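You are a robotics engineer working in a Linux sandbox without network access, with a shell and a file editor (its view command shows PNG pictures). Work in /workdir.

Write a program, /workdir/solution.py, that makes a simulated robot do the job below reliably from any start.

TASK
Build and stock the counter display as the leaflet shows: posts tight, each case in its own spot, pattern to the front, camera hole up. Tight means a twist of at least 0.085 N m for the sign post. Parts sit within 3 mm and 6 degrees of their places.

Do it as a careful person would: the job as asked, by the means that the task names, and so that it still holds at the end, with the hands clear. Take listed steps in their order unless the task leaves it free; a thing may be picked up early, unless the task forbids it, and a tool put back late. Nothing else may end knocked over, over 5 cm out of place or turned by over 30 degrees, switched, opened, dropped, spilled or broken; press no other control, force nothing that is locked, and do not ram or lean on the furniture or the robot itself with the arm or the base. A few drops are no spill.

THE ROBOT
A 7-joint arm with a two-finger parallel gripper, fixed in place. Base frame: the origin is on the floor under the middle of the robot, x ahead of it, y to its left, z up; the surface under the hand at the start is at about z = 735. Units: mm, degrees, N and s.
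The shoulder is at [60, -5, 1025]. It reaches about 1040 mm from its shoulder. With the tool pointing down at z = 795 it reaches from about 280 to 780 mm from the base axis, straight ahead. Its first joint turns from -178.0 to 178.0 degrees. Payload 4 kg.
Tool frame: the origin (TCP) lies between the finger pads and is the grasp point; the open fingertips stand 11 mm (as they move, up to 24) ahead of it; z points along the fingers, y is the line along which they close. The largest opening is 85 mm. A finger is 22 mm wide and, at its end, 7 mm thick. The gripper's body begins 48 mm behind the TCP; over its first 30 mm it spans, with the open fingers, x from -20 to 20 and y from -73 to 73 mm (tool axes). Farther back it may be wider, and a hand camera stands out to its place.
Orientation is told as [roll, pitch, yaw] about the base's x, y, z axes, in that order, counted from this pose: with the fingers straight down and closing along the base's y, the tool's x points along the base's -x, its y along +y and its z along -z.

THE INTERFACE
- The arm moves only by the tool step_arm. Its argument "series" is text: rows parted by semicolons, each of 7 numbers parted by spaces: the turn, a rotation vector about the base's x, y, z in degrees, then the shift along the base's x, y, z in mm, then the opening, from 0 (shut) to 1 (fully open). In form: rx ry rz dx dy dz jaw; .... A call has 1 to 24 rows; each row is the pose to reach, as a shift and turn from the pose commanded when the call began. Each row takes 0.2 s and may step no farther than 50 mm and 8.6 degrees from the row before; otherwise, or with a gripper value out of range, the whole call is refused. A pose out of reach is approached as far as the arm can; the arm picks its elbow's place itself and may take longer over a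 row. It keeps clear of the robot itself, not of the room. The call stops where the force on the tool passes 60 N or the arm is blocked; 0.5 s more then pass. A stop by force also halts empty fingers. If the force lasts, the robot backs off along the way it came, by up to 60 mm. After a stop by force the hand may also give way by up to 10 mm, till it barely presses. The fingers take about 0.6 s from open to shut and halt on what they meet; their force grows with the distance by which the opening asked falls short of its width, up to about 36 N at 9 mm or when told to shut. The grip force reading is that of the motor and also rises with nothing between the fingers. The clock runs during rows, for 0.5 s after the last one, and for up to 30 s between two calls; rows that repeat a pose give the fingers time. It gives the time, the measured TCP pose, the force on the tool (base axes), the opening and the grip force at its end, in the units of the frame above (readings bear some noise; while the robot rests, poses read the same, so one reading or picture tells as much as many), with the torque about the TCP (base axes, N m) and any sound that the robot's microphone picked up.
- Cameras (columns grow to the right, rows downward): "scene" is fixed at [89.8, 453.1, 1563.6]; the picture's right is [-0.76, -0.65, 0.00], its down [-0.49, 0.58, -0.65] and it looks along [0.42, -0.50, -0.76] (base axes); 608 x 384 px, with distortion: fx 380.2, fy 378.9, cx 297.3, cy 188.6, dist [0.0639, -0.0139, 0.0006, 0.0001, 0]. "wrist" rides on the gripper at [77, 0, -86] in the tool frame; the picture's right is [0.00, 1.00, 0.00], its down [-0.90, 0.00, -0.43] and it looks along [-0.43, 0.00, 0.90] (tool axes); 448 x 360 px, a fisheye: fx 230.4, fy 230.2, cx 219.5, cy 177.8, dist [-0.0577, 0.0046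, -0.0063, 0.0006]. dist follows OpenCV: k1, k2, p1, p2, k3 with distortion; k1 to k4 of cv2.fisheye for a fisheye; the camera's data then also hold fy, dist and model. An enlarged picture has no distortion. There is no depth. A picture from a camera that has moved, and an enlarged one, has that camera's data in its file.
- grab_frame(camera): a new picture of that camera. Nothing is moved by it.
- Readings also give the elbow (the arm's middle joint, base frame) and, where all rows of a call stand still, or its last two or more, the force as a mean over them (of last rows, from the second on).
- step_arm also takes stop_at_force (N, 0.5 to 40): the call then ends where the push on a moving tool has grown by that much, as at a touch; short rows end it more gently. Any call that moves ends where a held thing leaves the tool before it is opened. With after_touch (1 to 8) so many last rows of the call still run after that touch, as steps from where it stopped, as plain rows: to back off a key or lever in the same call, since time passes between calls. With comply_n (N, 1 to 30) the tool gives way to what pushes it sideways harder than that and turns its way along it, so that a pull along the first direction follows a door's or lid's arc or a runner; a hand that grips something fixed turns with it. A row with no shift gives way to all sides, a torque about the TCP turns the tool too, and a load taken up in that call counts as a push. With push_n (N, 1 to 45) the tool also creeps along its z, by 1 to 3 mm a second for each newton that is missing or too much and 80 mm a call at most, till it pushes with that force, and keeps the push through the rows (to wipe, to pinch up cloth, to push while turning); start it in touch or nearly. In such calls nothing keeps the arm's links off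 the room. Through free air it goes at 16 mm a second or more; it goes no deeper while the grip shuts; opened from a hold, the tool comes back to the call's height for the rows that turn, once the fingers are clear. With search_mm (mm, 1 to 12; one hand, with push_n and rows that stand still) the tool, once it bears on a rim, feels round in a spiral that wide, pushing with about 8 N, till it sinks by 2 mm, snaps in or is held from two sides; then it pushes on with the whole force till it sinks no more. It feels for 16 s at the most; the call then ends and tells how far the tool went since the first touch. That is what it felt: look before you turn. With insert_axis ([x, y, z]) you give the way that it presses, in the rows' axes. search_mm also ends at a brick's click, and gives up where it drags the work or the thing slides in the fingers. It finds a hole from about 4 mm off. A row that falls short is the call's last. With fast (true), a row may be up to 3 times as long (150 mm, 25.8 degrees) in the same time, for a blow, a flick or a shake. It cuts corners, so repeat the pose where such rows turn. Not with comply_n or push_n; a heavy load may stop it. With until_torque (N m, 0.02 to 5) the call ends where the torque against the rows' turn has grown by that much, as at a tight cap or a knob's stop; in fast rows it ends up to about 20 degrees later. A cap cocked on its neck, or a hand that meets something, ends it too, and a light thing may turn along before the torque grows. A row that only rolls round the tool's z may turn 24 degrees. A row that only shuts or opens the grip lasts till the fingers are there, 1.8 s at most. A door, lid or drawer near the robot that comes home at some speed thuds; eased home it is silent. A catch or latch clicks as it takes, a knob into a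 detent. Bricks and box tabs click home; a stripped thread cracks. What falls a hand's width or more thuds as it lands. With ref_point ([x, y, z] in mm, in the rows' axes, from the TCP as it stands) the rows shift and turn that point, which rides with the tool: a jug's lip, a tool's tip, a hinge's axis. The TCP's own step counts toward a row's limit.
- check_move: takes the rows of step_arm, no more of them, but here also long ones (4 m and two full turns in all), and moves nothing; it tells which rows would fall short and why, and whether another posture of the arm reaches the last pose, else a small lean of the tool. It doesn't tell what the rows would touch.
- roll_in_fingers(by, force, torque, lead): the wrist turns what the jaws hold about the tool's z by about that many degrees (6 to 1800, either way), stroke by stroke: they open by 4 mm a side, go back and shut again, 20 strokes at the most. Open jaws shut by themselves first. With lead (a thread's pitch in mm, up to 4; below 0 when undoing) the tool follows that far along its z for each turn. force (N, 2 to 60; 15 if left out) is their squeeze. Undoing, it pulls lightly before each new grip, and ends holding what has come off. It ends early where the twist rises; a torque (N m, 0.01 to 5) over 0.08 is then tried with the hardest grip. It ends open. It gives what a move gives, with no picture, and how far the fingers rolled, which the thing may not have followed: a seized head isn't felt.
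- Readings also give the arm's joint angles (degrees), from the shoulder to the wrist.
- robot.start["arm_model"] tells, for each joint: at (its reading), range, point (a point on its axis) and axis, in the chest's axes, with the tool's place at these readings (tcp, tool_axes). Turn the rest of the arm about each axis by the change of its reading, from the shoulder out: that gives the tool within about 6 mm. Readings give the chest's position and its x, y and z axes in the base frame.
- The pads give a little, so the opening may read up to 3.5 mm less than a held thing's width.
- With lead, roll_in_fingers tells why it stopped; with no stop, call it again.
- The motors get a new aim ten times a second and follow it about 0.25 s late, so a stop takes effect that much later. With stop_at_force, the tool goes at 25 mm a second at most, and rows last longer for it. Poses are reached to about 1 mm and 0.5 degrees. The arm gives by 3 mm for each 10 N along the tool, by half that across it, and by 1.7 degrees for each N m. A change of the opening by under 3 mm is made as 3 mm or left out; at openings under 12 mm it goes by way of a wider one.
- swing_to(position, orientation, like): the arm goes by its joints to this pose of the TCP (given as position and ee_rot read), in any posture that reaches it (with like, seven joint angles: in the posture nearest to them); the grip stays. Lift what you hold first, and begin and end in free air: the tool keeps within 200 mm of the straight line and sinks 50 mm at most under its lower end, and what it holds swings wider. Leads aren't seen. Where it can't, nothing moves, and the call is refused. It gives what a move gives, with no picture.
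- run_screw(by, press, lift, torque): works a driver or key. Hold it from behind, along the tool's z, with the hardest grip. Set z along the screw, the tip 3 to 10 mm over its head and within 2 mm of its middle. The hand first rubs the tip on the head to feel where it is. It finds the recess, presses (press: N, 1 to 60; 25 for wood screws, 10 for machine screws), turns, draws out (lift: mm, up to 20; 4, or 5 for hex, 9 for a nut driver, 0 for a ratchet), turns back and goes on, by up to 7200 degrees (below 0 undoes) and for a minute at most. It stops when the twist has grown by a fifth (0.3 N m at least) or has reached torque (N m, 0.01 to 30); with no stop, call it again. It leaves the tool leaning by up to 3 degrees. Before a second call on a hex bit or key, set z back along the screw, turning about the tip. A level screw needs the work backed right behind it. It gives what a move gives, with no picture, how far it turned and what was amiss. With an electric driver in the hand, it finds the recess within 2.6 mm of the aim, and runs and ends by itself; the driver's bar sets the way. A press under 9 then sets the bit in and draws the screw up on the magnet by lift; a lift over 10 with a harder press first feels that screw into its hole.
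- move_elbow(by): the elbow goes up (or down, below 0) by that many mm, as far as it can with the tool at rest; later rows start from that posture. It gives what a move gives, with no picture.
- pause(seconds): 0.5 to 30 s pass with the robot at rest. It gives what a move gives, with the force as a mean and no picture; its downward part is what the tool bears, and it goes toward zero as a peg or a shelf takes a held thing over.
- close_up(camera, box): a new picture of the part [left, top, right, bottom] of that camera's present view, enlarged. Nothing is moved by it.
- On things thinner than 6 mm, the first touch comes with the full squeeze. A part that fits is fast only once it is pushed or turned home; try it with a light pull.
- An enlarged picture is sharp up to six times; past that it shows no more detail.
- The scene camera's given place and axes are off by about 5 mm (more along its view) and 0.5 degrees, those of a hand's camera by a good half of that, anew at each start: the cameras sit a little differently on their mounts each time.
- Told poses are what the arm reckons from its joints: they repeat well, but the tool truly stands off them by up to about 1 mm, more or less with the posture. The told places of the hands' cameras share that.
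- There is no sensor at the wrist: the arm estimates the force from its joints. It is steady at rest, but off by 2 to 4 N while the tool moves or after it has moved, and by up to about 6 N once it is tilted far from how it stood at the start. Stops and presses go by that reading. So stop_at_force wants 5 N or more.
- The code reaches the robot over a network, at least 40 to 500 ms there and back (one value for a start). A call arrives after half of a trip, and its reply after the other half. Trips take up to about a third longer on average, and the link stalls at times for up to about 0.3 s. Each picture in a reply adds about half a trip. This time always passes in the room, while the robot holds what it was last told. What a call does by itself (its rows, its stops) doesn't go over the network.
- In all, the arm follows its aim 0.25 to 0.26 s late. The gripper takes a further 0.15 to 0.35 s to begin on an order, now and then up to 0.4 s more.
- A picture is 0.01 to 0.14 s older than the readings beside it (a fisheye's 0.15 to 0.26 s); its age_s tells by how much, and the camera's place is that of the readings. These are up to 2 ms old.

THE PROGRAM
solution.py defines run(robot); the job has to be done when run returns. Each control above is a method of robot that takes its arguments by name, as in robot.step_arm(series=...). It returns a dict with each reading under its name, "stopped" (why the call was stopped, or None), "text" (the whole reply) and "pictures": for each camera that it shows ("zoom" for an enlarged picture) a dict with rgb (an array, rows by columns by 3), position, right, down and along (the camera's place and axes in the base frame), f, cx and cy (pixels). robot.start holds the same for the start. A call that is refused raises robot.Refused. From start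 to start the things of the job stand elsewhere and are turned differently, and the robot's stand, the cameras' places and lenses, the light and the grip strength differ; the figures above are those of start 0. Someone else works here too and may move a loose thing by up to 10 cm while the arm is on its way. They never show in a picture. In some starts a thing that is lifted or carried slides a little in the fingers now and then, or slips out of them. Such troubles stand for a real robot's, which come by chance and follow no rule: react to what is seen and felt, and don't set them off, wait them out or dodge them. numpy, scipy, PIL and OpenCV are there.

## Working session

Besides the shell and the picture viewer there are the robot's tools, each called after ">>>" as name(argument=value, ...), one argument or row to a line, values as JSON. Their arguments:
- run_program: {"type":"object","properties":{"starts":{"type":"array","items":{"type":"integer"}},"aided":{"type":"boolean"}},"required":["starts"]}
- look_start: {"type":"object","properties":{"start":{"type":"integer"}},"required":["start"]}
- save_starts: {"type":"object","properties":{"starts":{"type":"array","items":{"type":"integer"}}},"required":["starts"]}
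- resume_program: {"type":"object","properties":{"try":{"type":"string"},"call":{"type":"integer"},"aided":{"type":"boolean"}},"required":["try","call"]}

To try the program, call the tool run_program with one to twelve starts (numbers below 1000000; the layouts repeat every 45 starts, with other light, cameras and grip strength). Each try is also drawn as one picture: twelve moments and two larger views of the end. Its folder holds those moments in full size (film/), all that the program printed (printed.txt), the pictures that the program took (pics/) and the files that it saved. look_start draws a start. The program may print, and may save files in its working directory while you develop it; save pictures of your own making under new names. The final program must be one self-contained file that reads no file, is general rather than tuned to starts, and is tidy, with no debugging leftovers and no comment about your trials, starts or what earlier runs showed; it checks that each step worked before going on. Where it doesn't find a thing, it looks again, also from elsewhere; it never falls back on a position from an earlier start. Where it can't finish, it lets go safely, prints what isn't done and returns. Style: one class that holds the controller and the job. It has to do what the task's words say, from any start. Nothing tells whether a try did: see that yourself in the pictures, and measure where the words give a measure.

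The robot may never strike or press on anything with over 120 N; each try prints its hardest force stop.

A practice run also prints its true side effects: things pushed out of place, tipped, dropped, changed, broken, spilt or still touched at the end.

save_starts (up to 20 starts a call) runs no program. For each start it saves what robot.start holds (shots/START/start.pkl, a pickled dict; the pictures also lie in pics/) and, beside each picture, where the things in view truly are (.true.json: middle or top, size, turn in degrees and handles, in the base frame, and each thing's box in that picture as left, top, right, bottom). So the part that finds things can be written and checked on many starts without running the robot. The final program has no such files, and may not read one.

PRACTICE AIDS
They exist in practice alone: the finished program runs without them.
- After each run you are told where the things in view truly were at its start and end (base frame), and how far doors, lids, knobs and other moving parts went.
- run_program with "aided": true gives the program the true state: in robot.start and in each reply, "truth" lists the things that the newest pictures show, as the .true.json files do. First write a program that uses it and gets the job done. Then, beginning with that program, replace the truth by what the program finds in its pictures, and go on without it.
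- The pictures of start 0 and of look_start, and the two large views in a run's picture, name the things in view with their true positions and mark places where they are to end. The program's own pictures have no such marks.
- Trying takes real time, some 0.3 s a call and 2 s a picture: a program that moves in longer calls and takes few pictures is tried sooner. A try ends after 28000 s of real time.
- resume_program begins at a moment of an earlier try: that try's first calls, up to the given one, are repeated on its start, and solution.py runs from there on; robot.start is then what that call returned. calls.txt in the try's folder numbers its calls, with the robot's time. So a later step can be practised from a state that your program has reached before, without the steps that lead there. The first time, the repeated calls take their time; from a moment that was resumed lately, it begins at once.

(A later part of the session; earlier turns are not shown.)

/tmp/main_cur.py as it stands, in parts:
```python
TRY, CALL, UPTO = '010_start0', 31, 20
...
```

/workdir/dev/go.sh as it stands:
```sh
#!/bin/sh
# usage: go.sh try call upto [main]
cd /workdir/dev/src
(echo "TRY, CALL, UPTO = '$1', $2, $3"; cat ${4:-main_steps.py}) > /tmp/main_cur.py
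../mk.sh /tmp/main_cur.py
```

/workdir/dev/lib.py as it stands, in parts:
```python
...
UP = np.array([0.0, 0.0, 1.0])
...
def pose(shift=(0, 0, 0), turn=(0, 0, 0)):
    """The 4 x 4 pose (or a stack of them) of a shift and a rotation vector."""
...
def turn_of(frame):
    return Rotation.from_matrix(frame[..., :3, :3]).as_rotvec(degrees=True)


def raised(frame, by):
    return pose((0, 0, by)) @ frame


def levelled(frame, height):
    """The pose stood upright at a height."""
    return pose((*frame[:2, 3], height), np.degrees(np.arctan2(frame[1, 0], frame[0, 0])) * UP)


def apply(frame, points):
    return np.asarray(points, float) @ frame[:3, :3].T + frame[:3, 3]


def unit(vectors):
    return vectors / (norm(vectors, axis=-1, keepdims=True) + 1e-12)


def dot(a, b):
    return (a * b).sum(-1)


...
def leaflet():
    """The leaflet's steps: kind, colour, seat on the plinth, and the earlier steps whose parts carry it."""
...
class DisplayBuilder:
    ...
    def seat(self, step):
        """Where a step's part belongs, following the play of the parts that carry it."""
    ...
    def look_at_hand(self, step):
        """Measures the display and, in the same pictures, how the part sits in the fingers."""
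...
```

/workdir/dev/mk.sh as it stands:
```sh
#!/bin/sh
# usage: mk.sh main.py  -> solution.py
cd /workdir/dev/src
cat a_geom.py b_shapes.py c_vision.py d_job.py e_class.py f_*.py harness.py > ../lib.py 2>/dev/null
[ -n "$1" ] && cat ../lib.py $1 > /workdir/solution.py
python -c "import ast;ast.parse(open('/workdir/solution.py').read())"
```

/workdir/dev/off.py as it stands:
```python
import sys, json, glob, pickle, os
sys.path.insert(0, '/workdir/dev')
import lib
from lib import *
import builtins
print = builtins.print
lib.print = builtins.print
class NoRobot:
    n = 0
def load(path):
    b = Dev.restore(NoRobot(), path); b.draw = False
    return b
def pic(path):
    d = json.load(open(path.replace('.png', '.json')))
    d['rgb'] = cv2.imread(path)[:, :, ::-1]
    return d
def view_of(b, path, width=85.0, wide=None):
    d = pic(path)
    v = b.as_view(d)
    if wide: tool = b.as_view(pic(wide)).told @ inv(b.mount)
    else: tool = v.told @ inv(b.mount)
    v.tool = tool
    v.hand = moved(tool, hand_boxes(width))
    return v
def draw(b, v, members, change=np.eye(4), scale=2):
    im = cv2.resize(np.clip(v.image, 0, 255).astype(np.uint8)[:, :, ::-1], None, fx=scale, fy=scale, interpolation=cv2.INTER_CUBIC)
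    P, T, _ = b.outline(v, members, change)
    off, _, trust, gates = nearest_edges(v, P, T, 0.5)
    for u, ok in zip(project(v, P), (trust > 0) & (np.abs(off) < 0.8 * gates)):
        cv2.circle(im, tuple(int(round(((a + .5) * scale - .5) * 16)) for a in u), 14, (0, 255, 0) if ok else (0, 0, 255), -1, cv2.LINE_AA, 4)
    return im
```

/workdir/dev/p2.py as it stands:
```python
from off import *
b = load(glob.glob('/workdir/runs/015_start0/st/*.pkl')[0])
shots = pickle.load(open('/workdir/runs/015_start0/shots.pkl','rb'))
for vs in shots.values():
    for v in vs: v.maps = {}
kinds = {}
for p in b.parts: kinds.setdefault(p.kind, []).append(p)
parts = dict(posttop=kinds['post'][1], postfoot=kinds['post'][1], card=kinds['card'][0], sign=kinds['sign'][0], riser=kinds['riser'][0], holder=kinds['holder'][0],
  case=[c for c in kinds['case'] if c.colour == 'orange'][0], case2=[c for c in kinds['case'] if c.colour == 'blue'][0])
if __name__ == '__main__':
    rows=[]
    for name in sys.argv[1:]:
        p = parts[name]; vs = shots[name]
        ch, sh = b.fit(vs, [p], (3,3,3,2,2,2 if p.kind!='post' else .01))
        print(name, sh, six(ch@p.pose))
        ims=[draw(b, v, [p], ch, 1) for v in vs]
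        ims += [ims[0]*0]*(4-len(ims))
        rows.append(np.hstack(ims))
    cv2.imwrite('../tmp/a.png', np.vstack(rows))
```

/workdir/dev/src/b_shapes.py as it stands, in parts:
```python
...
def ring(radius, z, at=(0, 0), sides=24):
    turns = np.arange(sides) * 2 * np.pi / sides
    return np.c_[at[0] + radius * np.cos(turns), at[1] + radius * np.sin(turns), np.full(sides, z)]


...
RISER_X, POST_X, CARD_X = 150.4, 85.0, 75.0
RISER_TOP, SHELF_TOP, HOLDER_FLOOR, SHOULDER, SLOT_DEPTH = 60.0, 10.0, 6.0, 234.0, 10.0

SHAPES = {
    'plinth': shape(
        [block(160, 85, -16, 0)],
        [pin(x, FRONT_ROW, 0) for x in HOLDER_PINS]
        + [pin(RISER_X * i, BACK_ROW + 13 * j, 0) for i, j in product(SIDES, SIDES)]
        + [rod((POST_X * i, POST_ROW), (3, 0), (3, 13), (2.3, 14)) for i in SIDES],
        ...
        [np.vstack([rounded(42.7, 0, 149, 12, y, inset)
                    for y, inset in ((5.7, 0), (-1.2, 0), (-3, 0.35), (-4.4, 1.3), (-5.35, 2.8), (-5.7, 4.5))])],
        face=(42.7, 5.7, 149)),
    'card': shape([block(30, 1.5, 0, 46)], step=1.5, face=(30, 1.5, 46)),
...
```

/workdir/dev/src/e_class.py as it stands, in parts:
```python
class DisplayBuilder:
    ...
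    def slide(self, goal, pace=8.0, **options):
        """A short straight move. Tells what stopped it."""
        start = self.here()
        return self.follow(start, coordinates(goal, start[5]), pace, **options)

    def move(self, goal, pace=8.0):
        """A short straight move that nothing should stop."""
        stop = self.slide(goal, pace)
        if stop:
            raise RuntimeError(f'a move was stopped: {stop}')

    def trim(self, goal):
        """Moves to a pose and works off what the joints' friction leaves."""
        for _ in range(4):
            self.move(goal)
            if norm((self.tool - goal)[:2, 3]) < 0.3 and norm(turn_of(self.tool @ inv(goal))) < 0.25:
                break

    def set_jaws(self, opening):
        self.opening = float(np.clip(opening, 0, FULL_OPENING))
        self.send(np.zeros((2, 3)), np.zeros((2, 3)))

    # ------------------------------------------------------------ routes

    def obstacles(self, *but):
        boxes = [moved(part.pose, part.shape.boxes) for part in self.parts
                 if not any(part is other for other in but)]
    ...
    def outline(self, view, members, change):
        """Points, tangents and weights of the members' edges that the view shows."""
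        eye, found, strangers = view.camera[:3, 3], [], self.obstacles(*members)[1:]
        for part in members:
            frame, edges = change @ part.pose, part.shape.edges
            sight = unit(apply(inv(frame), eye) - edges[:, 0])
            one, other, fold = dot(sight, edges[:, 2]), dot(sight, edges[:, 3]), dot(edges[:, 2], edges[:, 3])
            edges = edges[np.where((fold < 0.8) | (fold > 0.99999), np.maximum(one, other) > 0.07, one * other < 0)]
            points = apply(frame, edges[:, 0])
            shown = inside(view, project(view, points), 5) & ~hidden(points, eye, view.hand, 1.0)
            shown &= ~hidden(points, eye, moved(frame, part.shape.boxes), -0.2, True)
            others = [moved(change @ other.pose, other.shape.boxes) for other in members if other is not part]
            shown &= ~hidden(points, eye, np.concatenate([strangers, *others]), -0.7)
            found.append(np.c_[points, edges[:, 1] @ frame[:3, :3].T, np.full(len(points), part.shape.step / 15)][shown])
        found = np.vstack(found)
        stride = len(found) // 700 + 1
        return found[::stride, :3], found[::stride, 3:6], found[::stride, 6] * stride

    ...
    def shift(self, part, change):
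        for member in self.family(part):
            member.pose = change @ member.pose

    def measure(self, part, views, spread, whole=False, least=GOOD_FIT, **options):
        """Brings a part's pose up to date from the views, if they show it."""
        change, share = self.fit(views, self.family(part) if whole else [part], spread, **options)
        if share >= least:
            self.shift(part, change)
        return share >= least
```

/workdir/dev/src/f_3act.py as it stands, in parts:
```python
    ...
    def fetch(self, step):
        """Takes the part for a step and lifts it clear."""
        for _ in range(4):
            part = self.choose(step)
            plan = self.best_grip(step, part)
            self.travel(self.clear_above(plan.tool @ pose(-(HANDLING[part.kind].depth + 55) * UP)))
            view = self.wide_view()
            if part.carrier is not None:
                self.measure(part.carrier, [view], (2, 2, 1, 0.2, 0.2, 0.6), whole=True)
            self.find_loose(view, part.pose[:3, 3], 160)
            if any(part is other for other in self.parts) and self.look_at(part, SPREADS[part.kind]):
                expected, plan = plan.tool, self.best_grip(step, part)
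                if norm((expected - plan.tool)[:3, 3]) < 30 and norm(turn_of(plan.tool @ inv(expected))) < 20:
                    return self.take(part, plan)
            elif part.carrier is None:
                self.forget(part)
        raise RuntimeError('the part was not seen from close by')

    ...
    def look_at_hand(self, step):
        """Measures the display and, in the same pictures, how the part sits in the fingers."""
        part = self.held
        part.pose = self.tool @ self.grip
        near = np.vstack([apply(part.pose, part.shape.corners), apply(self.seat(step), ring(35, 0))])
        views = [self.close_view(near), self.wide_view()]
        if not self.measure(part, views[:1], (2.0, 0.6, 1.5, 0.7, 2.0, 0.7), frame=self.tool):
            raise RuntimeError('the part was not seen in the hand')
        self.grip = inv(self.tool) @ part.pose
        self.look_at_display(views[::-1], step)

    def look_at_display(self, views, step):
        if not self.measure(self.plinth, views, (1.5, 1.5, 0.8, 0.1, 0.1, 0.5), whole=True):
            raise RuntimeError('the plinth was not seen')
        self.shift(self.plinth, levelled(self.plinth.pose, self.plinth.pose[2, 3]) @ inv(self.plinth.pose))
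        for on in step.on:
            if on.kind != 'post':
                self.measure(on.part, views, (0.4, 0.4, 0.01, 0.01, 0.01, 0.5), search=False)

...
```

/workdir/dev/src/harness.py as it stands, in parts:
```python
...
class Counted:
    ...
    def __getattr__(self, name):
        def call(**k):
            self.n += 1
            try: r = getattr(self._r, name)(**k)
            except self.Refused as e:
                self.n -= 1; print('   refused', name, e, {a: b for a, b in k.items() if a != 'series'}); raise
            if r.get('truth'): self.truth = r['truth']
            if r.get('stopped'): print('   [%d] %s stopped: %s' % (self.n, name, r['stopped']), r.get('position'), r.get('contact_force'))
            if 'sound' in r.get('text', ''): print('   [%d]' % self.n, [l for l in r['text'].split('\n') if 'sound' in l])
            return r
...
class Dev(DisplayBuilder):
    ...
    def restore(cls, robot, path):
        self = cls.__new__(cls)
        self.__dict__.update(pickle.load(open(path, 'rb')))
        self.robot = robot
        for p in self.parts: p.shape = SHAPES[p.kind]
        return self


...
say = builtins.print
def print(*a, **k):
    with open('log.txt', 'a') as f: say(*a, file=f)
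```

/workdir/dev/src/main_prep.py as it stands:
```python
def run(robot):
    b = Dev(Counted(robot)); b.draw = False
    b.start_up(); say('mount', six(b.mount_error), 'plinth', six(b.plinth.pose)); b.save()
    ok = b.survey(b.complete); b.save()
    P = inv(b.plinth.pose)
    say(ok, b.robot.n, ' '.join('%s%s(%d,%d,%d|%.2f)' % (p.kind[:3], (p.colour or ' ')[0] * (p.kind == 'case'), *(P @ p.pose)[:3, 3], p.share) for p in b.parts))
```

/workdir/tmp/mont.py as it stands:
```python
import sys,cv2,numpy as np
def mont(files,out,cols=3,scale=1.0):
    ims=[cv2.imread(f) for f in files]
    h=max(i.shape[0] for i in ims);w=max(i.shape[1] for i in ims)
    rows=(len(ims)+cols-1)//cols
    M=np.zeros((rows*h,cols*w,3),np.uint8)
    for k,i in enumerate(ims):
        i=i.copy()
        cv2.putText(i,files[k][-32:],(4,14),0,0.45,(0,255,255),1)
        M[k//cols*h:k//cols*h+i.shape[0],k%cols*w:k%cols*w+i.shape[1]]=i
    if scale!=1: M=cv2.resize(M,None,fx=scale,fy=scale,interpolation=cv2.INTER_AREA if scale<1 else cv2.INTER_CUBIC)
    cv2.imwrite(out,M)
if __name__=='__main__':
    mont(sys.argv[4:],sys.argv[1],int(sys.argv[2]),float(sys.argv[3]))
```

View /workdir/tmp/a.png

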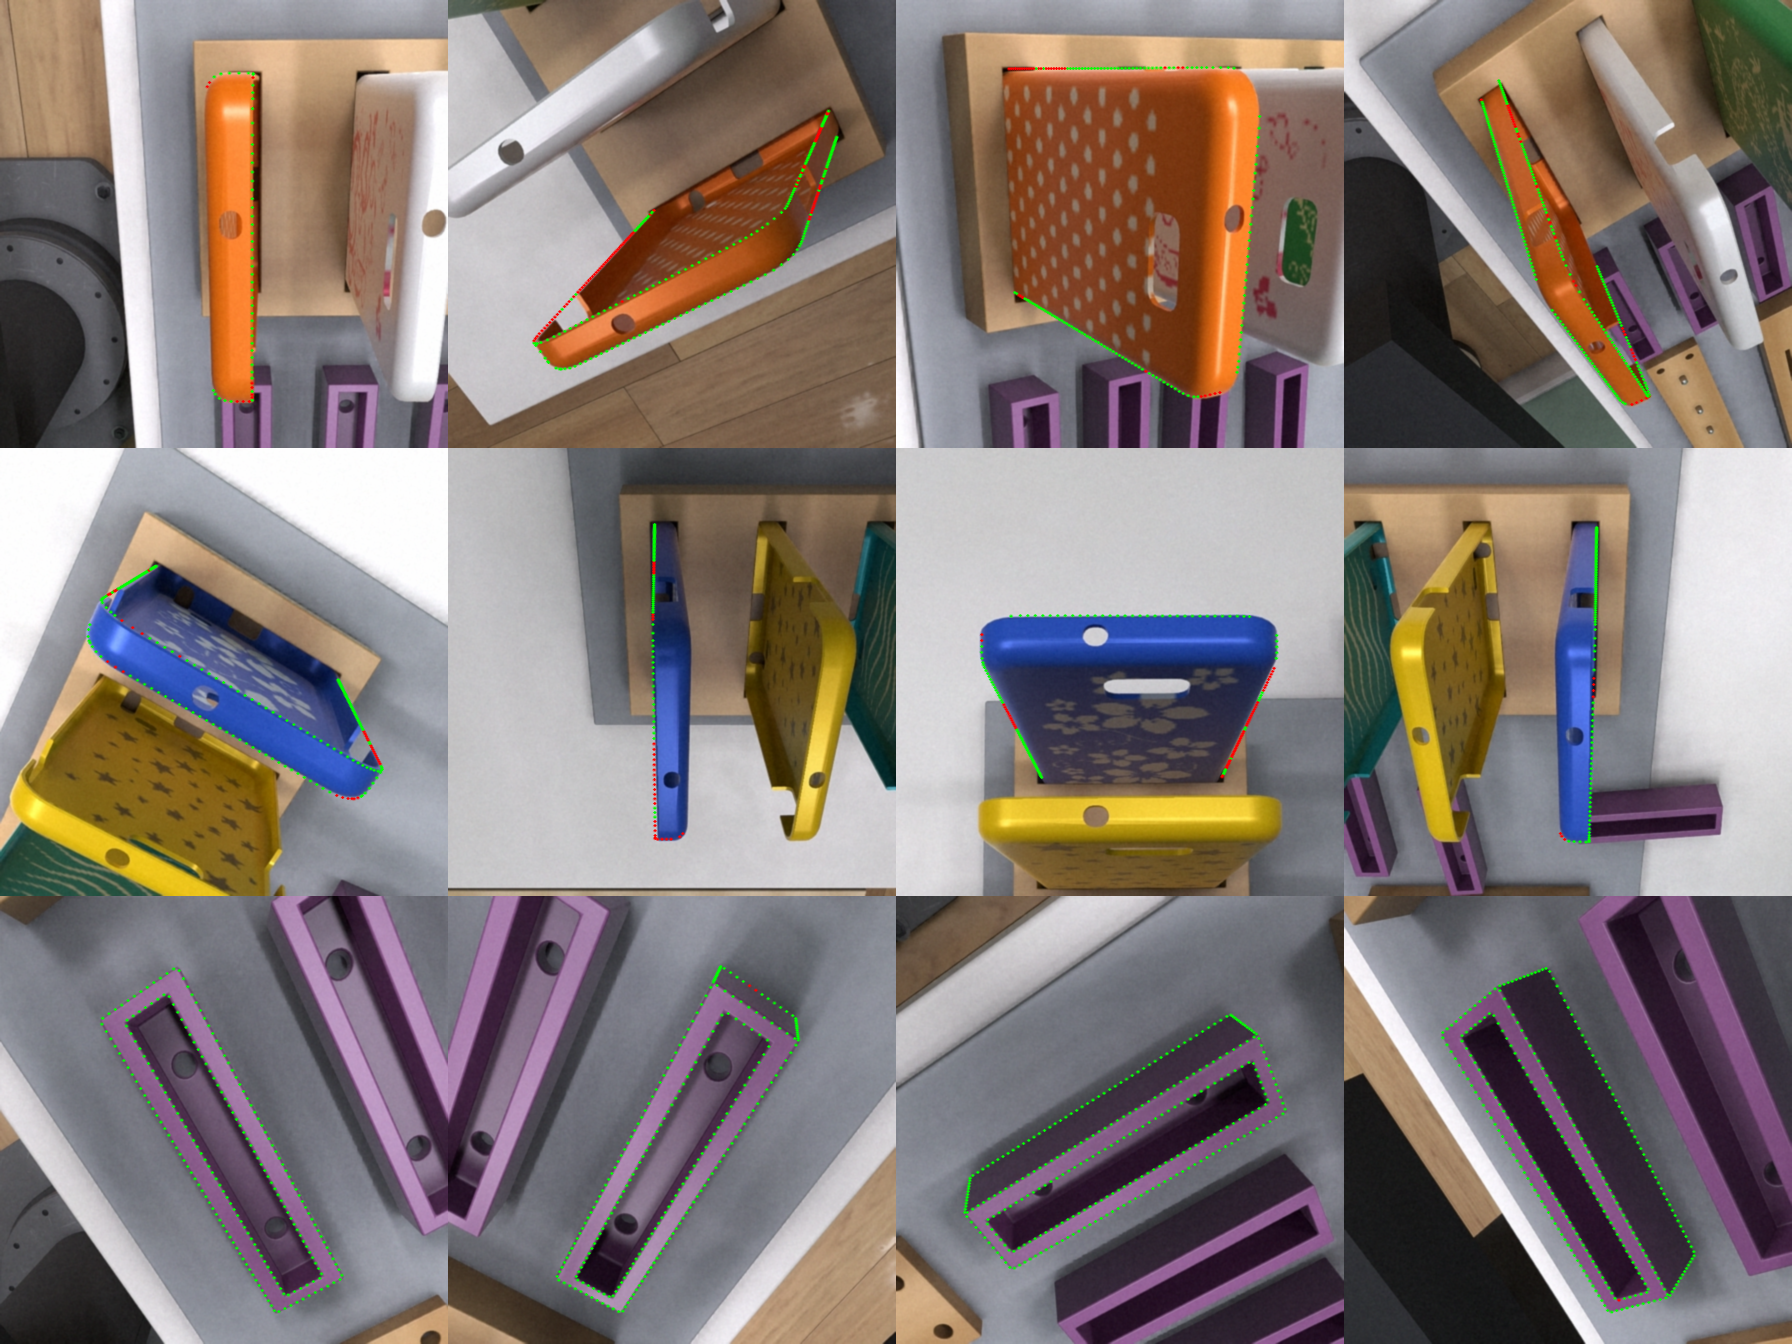

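```bash
cd /workdir/dev/src; python - <<'EOF'
s=open('e_class.py').read()
s=s.replace("""            one, other, fold = dot(sight, edges[:, 2]), dot(sight, edges[:, 3]), dot(edges[:, 2], edges[:, 3])
            edges = edges[np.where((fold < 0.8) | (fold > 0.99999), np.maximum(one, other) > 0.07, one * other < 0)]
""","""            one, other = dot(sight, edges[:, 2]) > 0.07, dot(sight, edges[:, 3]) > 0.07
            fold = dot(edges[:, 2], edges[:, 3])
            edges = edges[np.where((fold < 0.8) | (fold > 0.99999), one | other, one ^ other)]
""")
open('e_class.py','w').write(s)
s=open('b_shapes.py').read()
s=s.replace("""(-5.7, 4.5))])],
        face=(42.7, 5.7, 149)),""","""(-5.7, 4.5))])],
        [], [ring(3, 149, (-9.4, 0))], face=(42.7, 5.7, 149)),""")
open('b_shapes.py','w').write(s)
EOF
../mk.sh main_prep.py; cd ..; python p2.py card sign riser
```

```text
   [0] fit#99 card 0.87 d=[ 0.52 -1.24 -1.99  0.01  0.08  0.  ] -> [ 410.47 -335.29  745.08    0.06    0.05  -89.92]
card 0.8721804511278195 [ 410.47 -335.29  745.08    0.06    0.05  -89.92]
   [0] fit#100 sign 0.92 d=[ 1.51  0.73 -1.44  0.41  0.06 -0.03] -> [ 485.37 -450.39  755.64    0.1    -0.64 -179.94]
sign 0.9205240174672489 [ 485.37 -450.39  755.64    0.1    -0.64 -179.94]
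   [0] fit#101 riser 0.95 d=[-0.7  -0.76  1.   -0.61  0.29 -0.12] -> [ 285.44 -403.37  739.86   -0.14   -0.02  102.53]
riser 0.9539614561027837 [ 285.44 -403.37  739.86   -0.14   -0.02  102.53]
```

View /workdir/tmp/a.png

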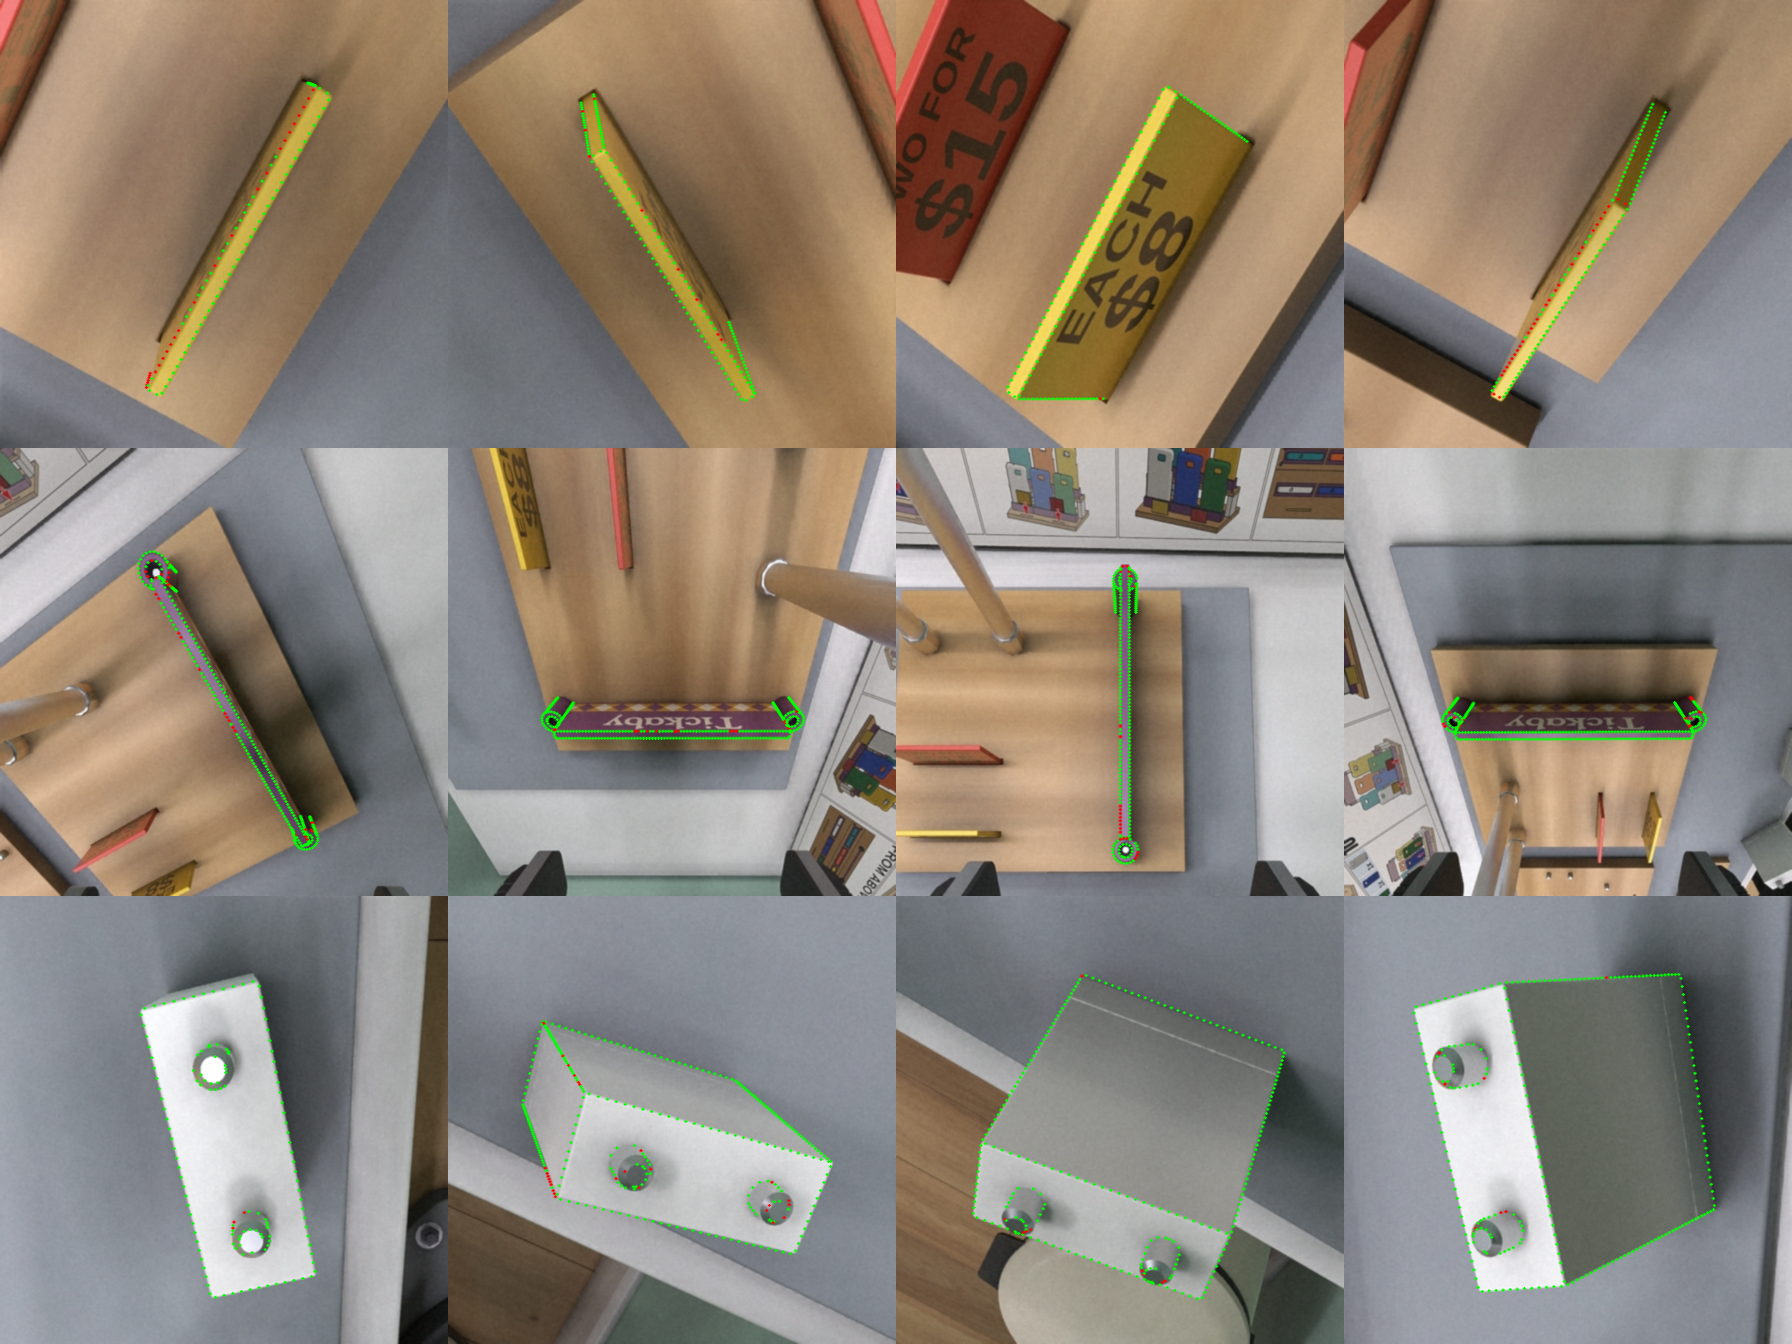

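```bash
cd /workdir/dev/src; python - <<'EOF'
s=open('b_shapes.py').read()
s=s.replace("6.0, 234.0, 10.0","6.0, 234.5, 10.0")
open('b_shapes.py','w').write(s)
s=open('f_3act.py').read()
s=s.replace("self.measure(part.carrier, [view], (2, 2, 1, 0.2, 0.2, 0.6), whole=True)","self.measure(part.carrier, [view], (2, 2, 0.02, 0.01, 0.01, 0.6), whole=True)")
s=s.replace("(2.0, 0.6, 1.5, 0.7, 2.0, 0.7), frame=self.tool)","(1.2, 0.5, 3.0, 0.5, 2.0, 0.5), frame=self.tool)")
s=s.replace("""        if not self.measure(self.plinth, views, (1.5, 1.5, 0.8, 0.1, 0.1, 0.5), whole=True):
            raise RuntimeError('the plinth was not seen')
        self.shift(self.plinth, levelled(self.plinth.pose, self.plinth.pose[2, 3]) @ inv(self.plinth.pose))
""","""        self.shift(self.plinth, levelled(self.plinth.pose, self.deck) @ inv(self.plinth.pose))
        if not self.measure(self.plinth, views, (1.5, 1.5, 0.5, 0.03, 0.03, 0.5), whole=True):
            raise RuntimeError('the plinth was not seen')
""")
open('f_3act.py','w').write(s)
s=open('harness.py').read()
s=s.replace("        for p in self.parts: p.shape = SHAPES[p.kind]\n","""        for p in self.parts: p.shape = SHAPES[p.kind]
        for old, new in zip(self.steps, leaflet()): old.seat = new.seat
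""")
open('harness.py','w').write(s)
EOF
../go.sh 010_start0 31 20
```

```text
(no output)
```

>>> resume_program(
  try="010_start0",
  call=31,
)

```text
start 0: the program ran to its end; ended at 130 s after 29 calls; force stops 0; side effects: show post0 is still touched; picture: runs/016_start0/film.png
truly, at the start (base frame, mm): display plinth middle [475.0, -95.0, 756.0], turned -90.0 degrees; white riser middle [285.0, -403.0, 774.0], turned -167.0 degrees; white riser middle [270.0, -295.0, 774.0], turned -40.0 degrees; display shelf middle [320.0, -95.0, 749.0], turned -90.0 degrees; header sign middle [485.0, -450.0, 782.0], turned 0.0 degrees; yellow price card middle [410.0, -335.0, 770.0], turned -90.0 degrees; red offer card middle [460.0, -335.0, 770.0], turned -90.0 degrees; purple case holder middle [305.0, 145.0, 754.0], turned -90.0 degrees; teal wave phone case middle [453.0, 280.0, 822.0], turned -90.0 degrees; purple case holder middle [355.0, 145.0, 754.0], turned -90.0 degrees; orange dotted phone case middle [303.0, 280.0, 822.0], turned -90.0 degrees; purple case holder middle [405.0, 145.0, 754.0], turned -90.0 degrees; yellow star phone case middle [503.0, 280.0, 822.0], turned -90.0 degrees; purple case holder middle [466.0, 127.0, 754.0], turned 95.0 degrees; white heart phone case middle [353.0, 280.0, 822.0], turned -90.0 degrees; purple case holder middle [707.0, -73.0, 748.0], turned 80.0 degrees
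truly, at the end (base frame, mm): display plinth middle [475.0, -95.0, 756.0], turned -90.0 degrees; white riser middle [285.0, -403.0, 774.0], turned -167.0 degrees; white riser middle [270.0, -295.0, 774.0], turned -40.0 degrees; display shelf middle [320.0, -95.0, 749.0], turned -90.0 degrees; header sign middle [485.0, -450.0, 782.0], turned 0.0 degrees; yellow price card middle [410.0, -335.0, 770.0], turned -90.0 degrees; red offer card middle [460.0, -335.0, 770.0], turned -90.0 degrees; purple case holder middle [305.0, 145.0, 754.0], turned -90.0 degrees; teal wave phone case middle [453.0, 280.0, 822.0], turned -90.0 degrees; purple case holder middle [355.0, 145.0, 754.0], turned -90.0 degrees; orange dotted phone case middle [303.0, 280.0, 822.0], turned -90.0 degrees; purple case holder middle [405.0, 145.0, 754.0], turned -90.0 degrees; yellow star phone case middle [503.0, 280.0, 822.0], turned -90.0 degrees; purple case holder middle [466.0, 127.0, 754.0], turned 95.0 degrees; white heart phone case middle [353.0, 280.0, 822.0], turned -90.0 degrees; purple case holder middle [707.0, -73.0, 748.0], turned 80.0 degrees
step 0 post failed at call 60 RuntimeError('the post did not go over its stud')
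```

```bash
cd /workdir/runs/016_start0; cat log.txt | cut -c1-250 | head -12; python ../../tmp/mont.py ../../tmp/a.png 2 0.75 ov/*post0.jpg
```

```text
=== step 0 post None
   [33] fit#99 tray+ 0.84 d=[ 0.83 -0.52 -0.    0.    0.    0.07] -> [ 486.27 -390.49  757.07    0.      0.    -89.85]
   [34] fit#100 post 0.88 d=[ 0.1  -1.18 -0.09 -0.09  0.08  0.  ] -> [ 544.88 -310.43  756.99   -0.      0.13  -89.85]
  take post None hold [   0.      0.    228.99    0.     -0.   -150.  ] cost 0.6 tool [ 545.23 -310.75  985.97    0.08    0.09  120.15] j (array([-32.67,  39.42,   0.  ,  60.56,   0.  ,  80.13, -27.17]), np.float64(0.0))
  taken width 14.0 force [-0.7, -0.9, 0.7] [-28.5, 38.7, 9.8, 56.5, -6.6, 85.3, -22.9]
   [52] fit#101 post 0.94 d=[-0.13  0.21  0.05  0.03 -0.04  0.  ] -> [546.18  -9.8  783.06   0.17  -0.1  105.  ]
   [52] fit#102 plinth 0.95 d=[ 0.44 -0.17  0.84  0.    0.    0.01] -> [474.93 -95.49 757.91   0.     0.   -89.9 ]
  lined up post end [   0.     0.     0.4   -0.    -0.  -165. ] grip [   0.01    0.25  229.04   -0.01   -0.05 -150.  ] [-2.5, 26.1, -1.7, 80.1, 0.6, 73.9, 135.8]
   [59] step_arm stopped: stopped in row 6: the force on the tool changed by as much as was asked; the commanded pose now lies on the row's line, as far along as the tool got [545.3, -10.6, 1000.2] [-0.2, -0.5, 2.7]
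Traceback (most recent call last):
  File "solution.py", line 1232, in run
    b.set_down(step)
```

```bash
cd /workdir/dev/src; python - <<'EOF'
s=open('harness.py').read()
s=s.replace("            if r.get('truth'): self.truth","""            with open('moves.txt', 'a') as f: say(self.n, name, r.get('clock'), r.get('position'), r.get('ee_rot'), r.get('contact_force'), r.get('grip_width'), r.get('joint angles'), (k.get('series') or '').split(';')[-1], len((k.get('series') or '').split(';')), file=f)
            if r.get('truth'): self.truth""")
open('harness.py','w').write(s)
EOF
cat > main_x.py <<'EOF'
def run(robot):
    b = Dev.restore(Counted(robot, CALL), '/workdir/runs/%s/st/%d.pkl' % (TRY, CALL)); b.draw = True
    step = b.steps[0]
    def show(tag): print(tag, 'foot', (inv(b.seat(step)) @ b.tool @ b.grip)[:3, 3], b.reading['position'], b.reading['ee_rot'], b.reading['contact_force'])
    show('start')
    b.look_at_hand(step); show('looked')
    hold = inv(b.grip)
    rel = inv(b.seat(step)) @ b.tool @ b.grip
    yaw = turn_of(rel)[2]
    for dx, dy in ((0, 0), (0, 0.8), (0, -0.8), (0.8, 0), (-0.8, 0), (0, 1.5), (0, -1.5), (1.5, 0), (-1.5, 0)):
        goal = b.seat(step) @ pose((dx, dy, 16), yaw * UP)
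        for k in range(3):
            b.move(pose((goal - b.tool @ b.grip)[:3, 3]) @ b.tool); show('  trim')
        b.slide(raised(b.tool, -14), 1.0, stop_at_force=5); show('%s down' % ((dx, dy),))
        b.move(raised(b.tool, 16 - (inv(b.seat(step)) @ b.tool @ b.grip)[2, 3]), 2.0)
    b.look_at_hand(step); show('looked')
EOF
../go.sh 016_start0 60 20 main_x.py
```

```text
(no output)
```

>>> resume_program(
  try="016_start0",
  call=60,
)

```text
start 0: the program ran to its end; ended at 212 s after 49 calls; force stops 0; side effects: show post0 is still touched; picture: runs/017_start0/film.png
truly, at the start (base frame, mm): display plinth middle [475.0, -95.0, 756.0], turned -90.0 degrees; white riser middle [285.0, -403.0, 774.0], turned -167.0 degrees; white riser middle [270.0, -295.0, 774.0], turned -40.0 degrees; display shelf middle [320.0, -95.0, 749.0], turned -90.0 degrees; header sign middle [485.0, -450.0, 782.0], turned 0.0 degrees; yellow price card middle [410.0, -335.0, 770.0], turned -90.0 degrees; red offer card middle [460.0, -335.0, 770.0], turned -90.0 degrees; purple case holder middle [305.0, 145.0, 754.0], turned -90.0 degrees; teal wave phone case middle [453.0, 280.0, 822.0], turned -90.0 degrees; purple case holder middle [355.0, 145.0, 754.0], turned -90.0 degrees; orange dotted phone case middle [303.0, 280.0, 822.0], turned -90.0 degrees; purple case holder middle [405.0, 145.0, 754.0], turned -90.0 degrees; yellow star phone case middle [503.0, 280.0, 822.0], turned -90.0 degrees; purple case holder middle [466.0, 127.0, 754.0], turned 95.0 degrees; white heart phone case middle [353.0, 280.0, 822.0], turned -90.0 degrees; purple case holder middle [707.0, -73.0, 748.0], turned 80.0 degrees
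truly, at the end (base frame, mm): display plinth middle [475.0, -94.0, 756.0], turned -90.0 degrees; white riser middle [285.0, -403.0, 774.0], turned -167.0 degrees; white riser middle [270.0, -295.0, 774.0], turned -40.0 degrees; display shelf middle [320.0, -95.0, 749.0], turned -90.0 degrees; header sign middle [485.0, -450.0, 782.0], turned 0.0 degrees; yellow price card middle [410.0, -335.0, 770.0], turned -90.0 degrees; red offer card middle [460.0, -335.0, 770.0], turned -90.0 degrees; purple case holder middle [305.0, 145.0, 754.0], turned -90.0 degrees; teal wave phone case middle [453.0, 280.0, 822.0], turned -90.0 degrees; purple case holder middle [355.0, 145.0, 754.0], turned -90.0 degrees; orange dotted phone case middle [303.0, 280.0, 822.0], turned -90.0 degrees; purple case holder middle [405.0, 145.0, 754.0], turned -90.0 degrees; yellow star phone case middle [503.0, 280.0, 822.0], turned -90.0 degrees; purple case holder middle [466.0, 127.0, 754.0], turned 95.0 degrees; white heart phone case middle [353.0, 280.0, 822.0], turned -90.0 degrees; purple case holder middle [707.0, -73.0, 748.0], turned 80.0 degrees
```

```bash
cd /workdir/runs/017_start0; grep -v "stopped" log.txt | cut -c1-200 | head -60; python ../../tmp/mont.py ../../tmp/a.png 2 0.75 ov/*post0.jpg
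```

```text
start foot [ 0.01 -0.59 25.25] [545.5, -10.8, 1012.2] [0.0, 0.2, -45.0] [0.4, -0.3, 0.3]
   [62] fit#103 post 0.92 d=[-0.07  0.06 -0.03 -0.05  0.08 -0.  ] -> [545.19 -10.03 783.2    0.28  -0.05 105.  ]
   [62] fit#104 plinth 0.95 d=[-0.13  0.21  0.58  0.    0.    0.01] -> [475.14 -95.36 757.66   0.01   0.   -89.89]
looked foot [-0.2  -0.79 25.53] [545.5, -10.8, 1012.2] [0.0, 0.2, -45.0] [0.4, -0.3, 0.3]
  trim foot [-0.39  0.01 15.63] [546.3, -10.6, 1002.3] [0.0, 0.2, -45.0] [0.0, -0.6, 0.9]
  trim foot [-0.29  0.01 15.73] [546.3, -10.7, 1002.4] [0.0, 0.2, -45.0] [-0.1, -0.5, 0.9]
  trim foot [ 0.51  0.81 16.83] [547.1, -11.5, 1003.5] [0.0, 0.2, -45.0] [0.0, -0.9, 0.4]
(0, 0) down foot [-1.28  0.3   5.53] [546.3, -10.0, 992.2] [0.1, 0.2, -45.0] [0.1, 2.4, 1.6]
  trim foot [ 0.41  0.81 16.03] [547.1, -11.4, 1002.7] [0.0, 0.2, -45.0] [-0.2, -0.6, 0.1]
  trim foot [-0.29  1.61 15.93] [547.9, -10.7, 1002.6] [0.0, 0.2, -45.0] [-0.6, 0.0, 0.9]
  trim foot [-0.09  0.41 15.73] [546.7, -10.9, 1002.4] [0.0, 0.2, -45.0] [0.4, 0.5, 1.5]
(0, 0.8) down foot [-0.57  0.89  5.33] [546.9, -10.7, 992.0] [0.1, 0.2, -45.0] [0.3, 1.6, 5.8]
  trim foot [ 0.61 -0.29 16.23] [546.0, -11.6, 1002.9] [0.0, 0.2, -45.0] [-1.1, 0.1, -0.4]
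  trim foot [-0.2  -0.89 15.73] [545.4, -10.8, 1002.4] [0.0, 0.2, -45.0] [-0.1, -0.1, 0.4]
  trim foot [-0.2  -0.89 15.63] [545.4, -10.8, 1002.3] [0.0, 0.2, -45.0] [0.0, -0.1, 0.4]
(0, -0.8) down foot [-0.2  -1.09 13.33] [545.2, -10.8, 1000.0] [0.0, 0.2, -45.0] [-0.5, 0.3, 1.7]
  trim foot [ 0.71  0.01 15.73] [546.3, -11.7, 1002.4] [0.0, 0.2, -45.0] [0.5, -0.3, -0.3]
  trim foot [ 0.71  0.01 15.93] [546.3, -11.7, 1002.6] [0.0, 0.2, -45.0] [0.5, -0.3, -0.2]
  trim foot [ 0.71  0.01 15.83] [546.3, -11.7, 1002.5] [0.0, 0.2, -45.0] [0.4, -0.3, -0.2]
(0.8, 0) down foot [ 1.52 -0.47 13.43] [546.1, -12.8, 1000.1] [0.0, 0.3, -45.0] [0.5, -0.6, 2.6]
  trim foot [-1.09  0.11 15.93] [546.4, -9.9, 1002.6] [0.0, 0.2, -45.0] [0.3, -0.7, 0.8]
  trim foot [-1.09  0.11 15.73] [546.4, -9.9, 1002.4] [0.0, 0.2, -45.0] [0.2, -0.7, 0.7]
  trim foot [-1.19  0.11 15.73] [546.4, -9.8, 1002.4] [0.0, 0.2, -45.0] [0.3, -0.7, 0.7]
(-0.8, 0) down foot [-0.97  1.    5.53] [547.0, -10.3, 992.2] [0.1, 0.2, -45.0] [2.9, 1.1, 2.2]
  trim foot [-0.19  2.01 15.63] [548.3, -10.8, 1002.3] [0.0, 0.2, -45.0] [-0.7, 0.5, -0.7]
  trim foot [ 0.41  1.11 16.93] [547.4, -11.4, 1003.6] [0.0, 0.2, -45.0] [-0.4, -0.4, 0.4]
  trim foot [-0.19  1.91 15.53] [548.2, -10.8, 1002.2] [0.0, 0.2, -45.0] [-0.7, -0.2, 0.8]
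(0, 1.5) down foot [-0.57  2.39 13.43] [548.4, -10.7, 1000.1] [0.1, 0.2, -45.0] [-0.9, 0.2, 1.6]
  trim foot [ 0.4  -1.49 16.03] [544.8, -11.4, 1002.7] [0.0, 0.2, -45.0] [-0.4, 1.1, 0.4]
  trim foot [ 0.4  -1.49 16.03] [544.8, -11.4, 1002.7] [0.0, 0.2, -45.0] [-0.4, 1.1, 0.4]
  trim foot [-0.8  -2.29 15.73] [544.0, -10.2, 1002.4] [0.0, 0.2, -45.0] [-0.8, -0.1, 0.3]
(0, -1.5) down foot [-1.08 -2.57 13.63] [544.0, -10.2, 1000.3] [0.0, 0.3, -45.0] [-0.6, 0.1, 1.7]
  trim foot [ 1.51  0.41 16.13] [546.7, -12.5, 1002.8] [0.0, 0.2, -45.0] [-0.2, -0.4, 0.6]
  trim foot [ 1.51  0.41 16.23] [546.7, -12.5, 1002.9] [0.0, 0.2, -45.0] [-0.3, -0.4, 0.5]
  trim foot [ 2.11 -0.29 16.23] [546.0, -13.1, 1002.9] [0.0, 0.2, -45.0] [0.4, 0.3, 0.1]
(1.5, 0) down foot [ 1.91 -0.19 13.53] [546.1, -12.9, 1000.2] [0.0, 0.2, -45.0] [-1.0, 0.2, 1.4]
  trim foot [-1.89  0.41 16.43] [546.7, -9.1, 1003.1] [0.0, 0.2, -45.0] [-0.3, -0.6, 0.4]
  trim foot [-1.89  0.41 16.33] [546.7, -9.1, 1003.0] [0.0, 0.2, -45.0] [-0.2, -0.6, 0.4]
  trim foot [-1.29 -0.49 15.73] [545.8, -9.7, 1002.4] [0.0, 0.2, -45.0] [-1.2, -1.4, 0.3]
(-1.5, 0) down foot [-1.77  0.5   5.73] [546.5, -9.5, 992.4] [0.1, 0.2, -45.0] [0.1, -0.1, 1.5]
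   [109] fit#105 post 0.91 d=[ 0.03  0.27  0.18 -0.01 -0.48 -0.  ] -> [546.85 -10.44 772.92  -0.28   0.01 105.01]
   [109] fit#106 plinth 0.96 d=[-0.34  0.22  0.75  0.   -0.01 -0.03] -> [475.36 -95.02 757.82  -0.01  -0.01 -89.93]
looked foot [ 0.52  0.6  15.11] [545.6, -10.1, 1002.1] [0.0, 0.2, -45.0] [-1.3, 0.1, -0.3]
```

```bash
cd /workdir/dev/src; python - <<'EOF'
s=open('e_class.py').read()
i=s.index('    def trim(self, goal):'); j=s.index('    def set_jaws')
s=s[:i]+'''    def trim(self, goal):
        """Comes down to a pose, always by the same run-up, until the lag of the joints is allowed for."""
        point = (0, 0, 0) if self.held is None else self.grip[:3, 3]
        aside = unit(np.cross(UP, goal[:3, 3] - self.shoulder))
        run_up = np.outer((1.5, 1.5, 0, 0, 0, 0, 0, 0), aside) + np.outer((8, 8, 7, 5, 3, 1.5, 0, 0), UP)
        self.move(raised(goal, 8))
        for repeat in range(5):
            miss = apply(goal, point) - apply(self.tool, point)
            if repeat and norm(miss[:2]) < 0.25:
                break
            stop = self.send(miss + run_up, 0 * run_up)
            if stop:
                raise RuntimeError(f'a move was stopped: {stop}')

'''+s[j:]
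open('e_class.py','w').write(s)
EOF
cat > main_x.py <<'EOF'
def run(robot):
    b = Dev.restore(Counted(robot, CALL), '/workdir/runs/%s/st/%d.pkl' % (TRY, CALL)); b.draw = True
    step = b.steps[0]
    def show(tag): print(tag, 'foot', (inv(b.seat(step)) @ b.tool @ b.grip)[:3, 3], b.reading['position'], b.reading['ee_rot'], b.reading['contact_force'])
    send = b.send
    def send2(*a, **k):
        r = send(*a, **k); show('     '); return r
    b.send = send2
    b.look_at_hand(step); show('looked')
    rel = inv(b.seat(step)) @ b.tool @ b.grip
    yaw = turn_of(rel)[2]
    for dx, dy in ((0, 0), (0, 2), (0, -2), (2, 0), (-2, 0), (0, 0)):
        b.trim(b.seat(step) @ pose((dx, dy, 32), yaw * UP) @ inv(b.grip)); show('trimmed %s' % ((dx, dy),))
        b.slide(raised(b.tool, -3), 1.0, stop_at_force=5)
        b.slide(raised(b.tool, -10), 1.0, stop_at_force=5)
    b.trim(b.seat(step) @ pose((0, 0, 16), yaw * UP) @ inv(b.grip)); show('trimmed')
    b.look_at_hand(step); show('looked')
    b.slide(raised(b.tool, -14), 1.0, stop_at_force=5)
EOF
../go.sh 016_start0 60 20 main_x.py
```

```text
(no output)
```

>>> resume_program(
  try="016_start0",
  call=60,
)

```text
start 0: the program ran to its end; ended at 229 s after 45 calls; force stops 0; side effects: show post0 is still touched; picture: runs/018_start0/film.png
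truly, at the start (base frame, mm): display plinth middle [475.0, -95.0, 756.0], turned -90.0 degrees; white riser middle [285.0, -403.0, 774.0], turned -167.0 degrees; white riser middle [270.0, -295.0, 774.0], turned -40.0 degrees; display shelf middle [320.0, -95.0, 749.0], turned -90.0 degrees; header sign middle [485.0, -450.0, 782.0], turned 0.0 degrees; yellow price card middle [410.0, -335.0, 770.0], turned -90.0 degrees; red offer card middle [460.0, -335.0, 770.0], turned -90.0 degrees; purple case holder middle [305.0, 145.0, 754.0], turned -90.0 degrees; teal wave phone case middle [453.0, 280.0, 822.0], turned -90.0 degrees; purple case holder middle [355.0, 145.0, 754.0], turned -90.0 degrees; orange dotted phone case middle [303.0, 280.0, 822.0], turned -90.0 degrees; purple case holder middle [405.0, 145.0, 754.0], turned -90.0 degrees; yellow star phone case middle [503.0, 280.0, 822.0], turned -90.0 degrees; purple case holder middle [466.0, 127.0, 754.0], turned 95.0 degrees; white heart phone case middle [353.0, 280.0, 822.0], turned -90.0 degrees; purple case holder middle [707.0, -73.0, 748.0], turned 80.0 degrees
truly, at the end (base frame, mm): display plinth middle [476.0, -95.0, 756.0], turned -90.0 degrees; white riser middle [285.0, -403.0, 774.0], turned -167.0 degrees; white riser middle [270.0, -295.0, 774.0], turned -40.0 degrees; display shelf middle [320.0, -95.0, 749.0], turned -90.0 degrees; header sign middle [485.0, -450.0, 782.0], turned 0.0 degrees; yellow price card middle [410.0, -335.0, 770.0], turned -90.0 degrees; red offer card middle [460.0, -335.0, 770.0], turned -90.0 degrees; purple case holder middle [305.0, 145.0, 754.0], turned -90.0 degrees; teal wave phone case middle [453.0, 280.0, 822.0], turned -90.0 degrees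; purple case holder middle [355.0, 145.0, 754.0], turned -90.0 degrees; orange dotted phone case middle [303.0, 280.0, 822.0], turned -90.0 degrees; purple case holder middle [405.0, 145.0, 754.0], turned -90.0 degrees; yellow star phone case middle [503.0, 280.0, 822.0], turned -90.0 degrees; purple case holder middle [466.0, 127.0, 754.0], turned 95.0 degrees; white heart phone case middle [353.0, 280.0, 822.0], turned -90.0 degrees; purple case holder middle [707.0, -73.0, 748.0], turned 80.0 degrees
```

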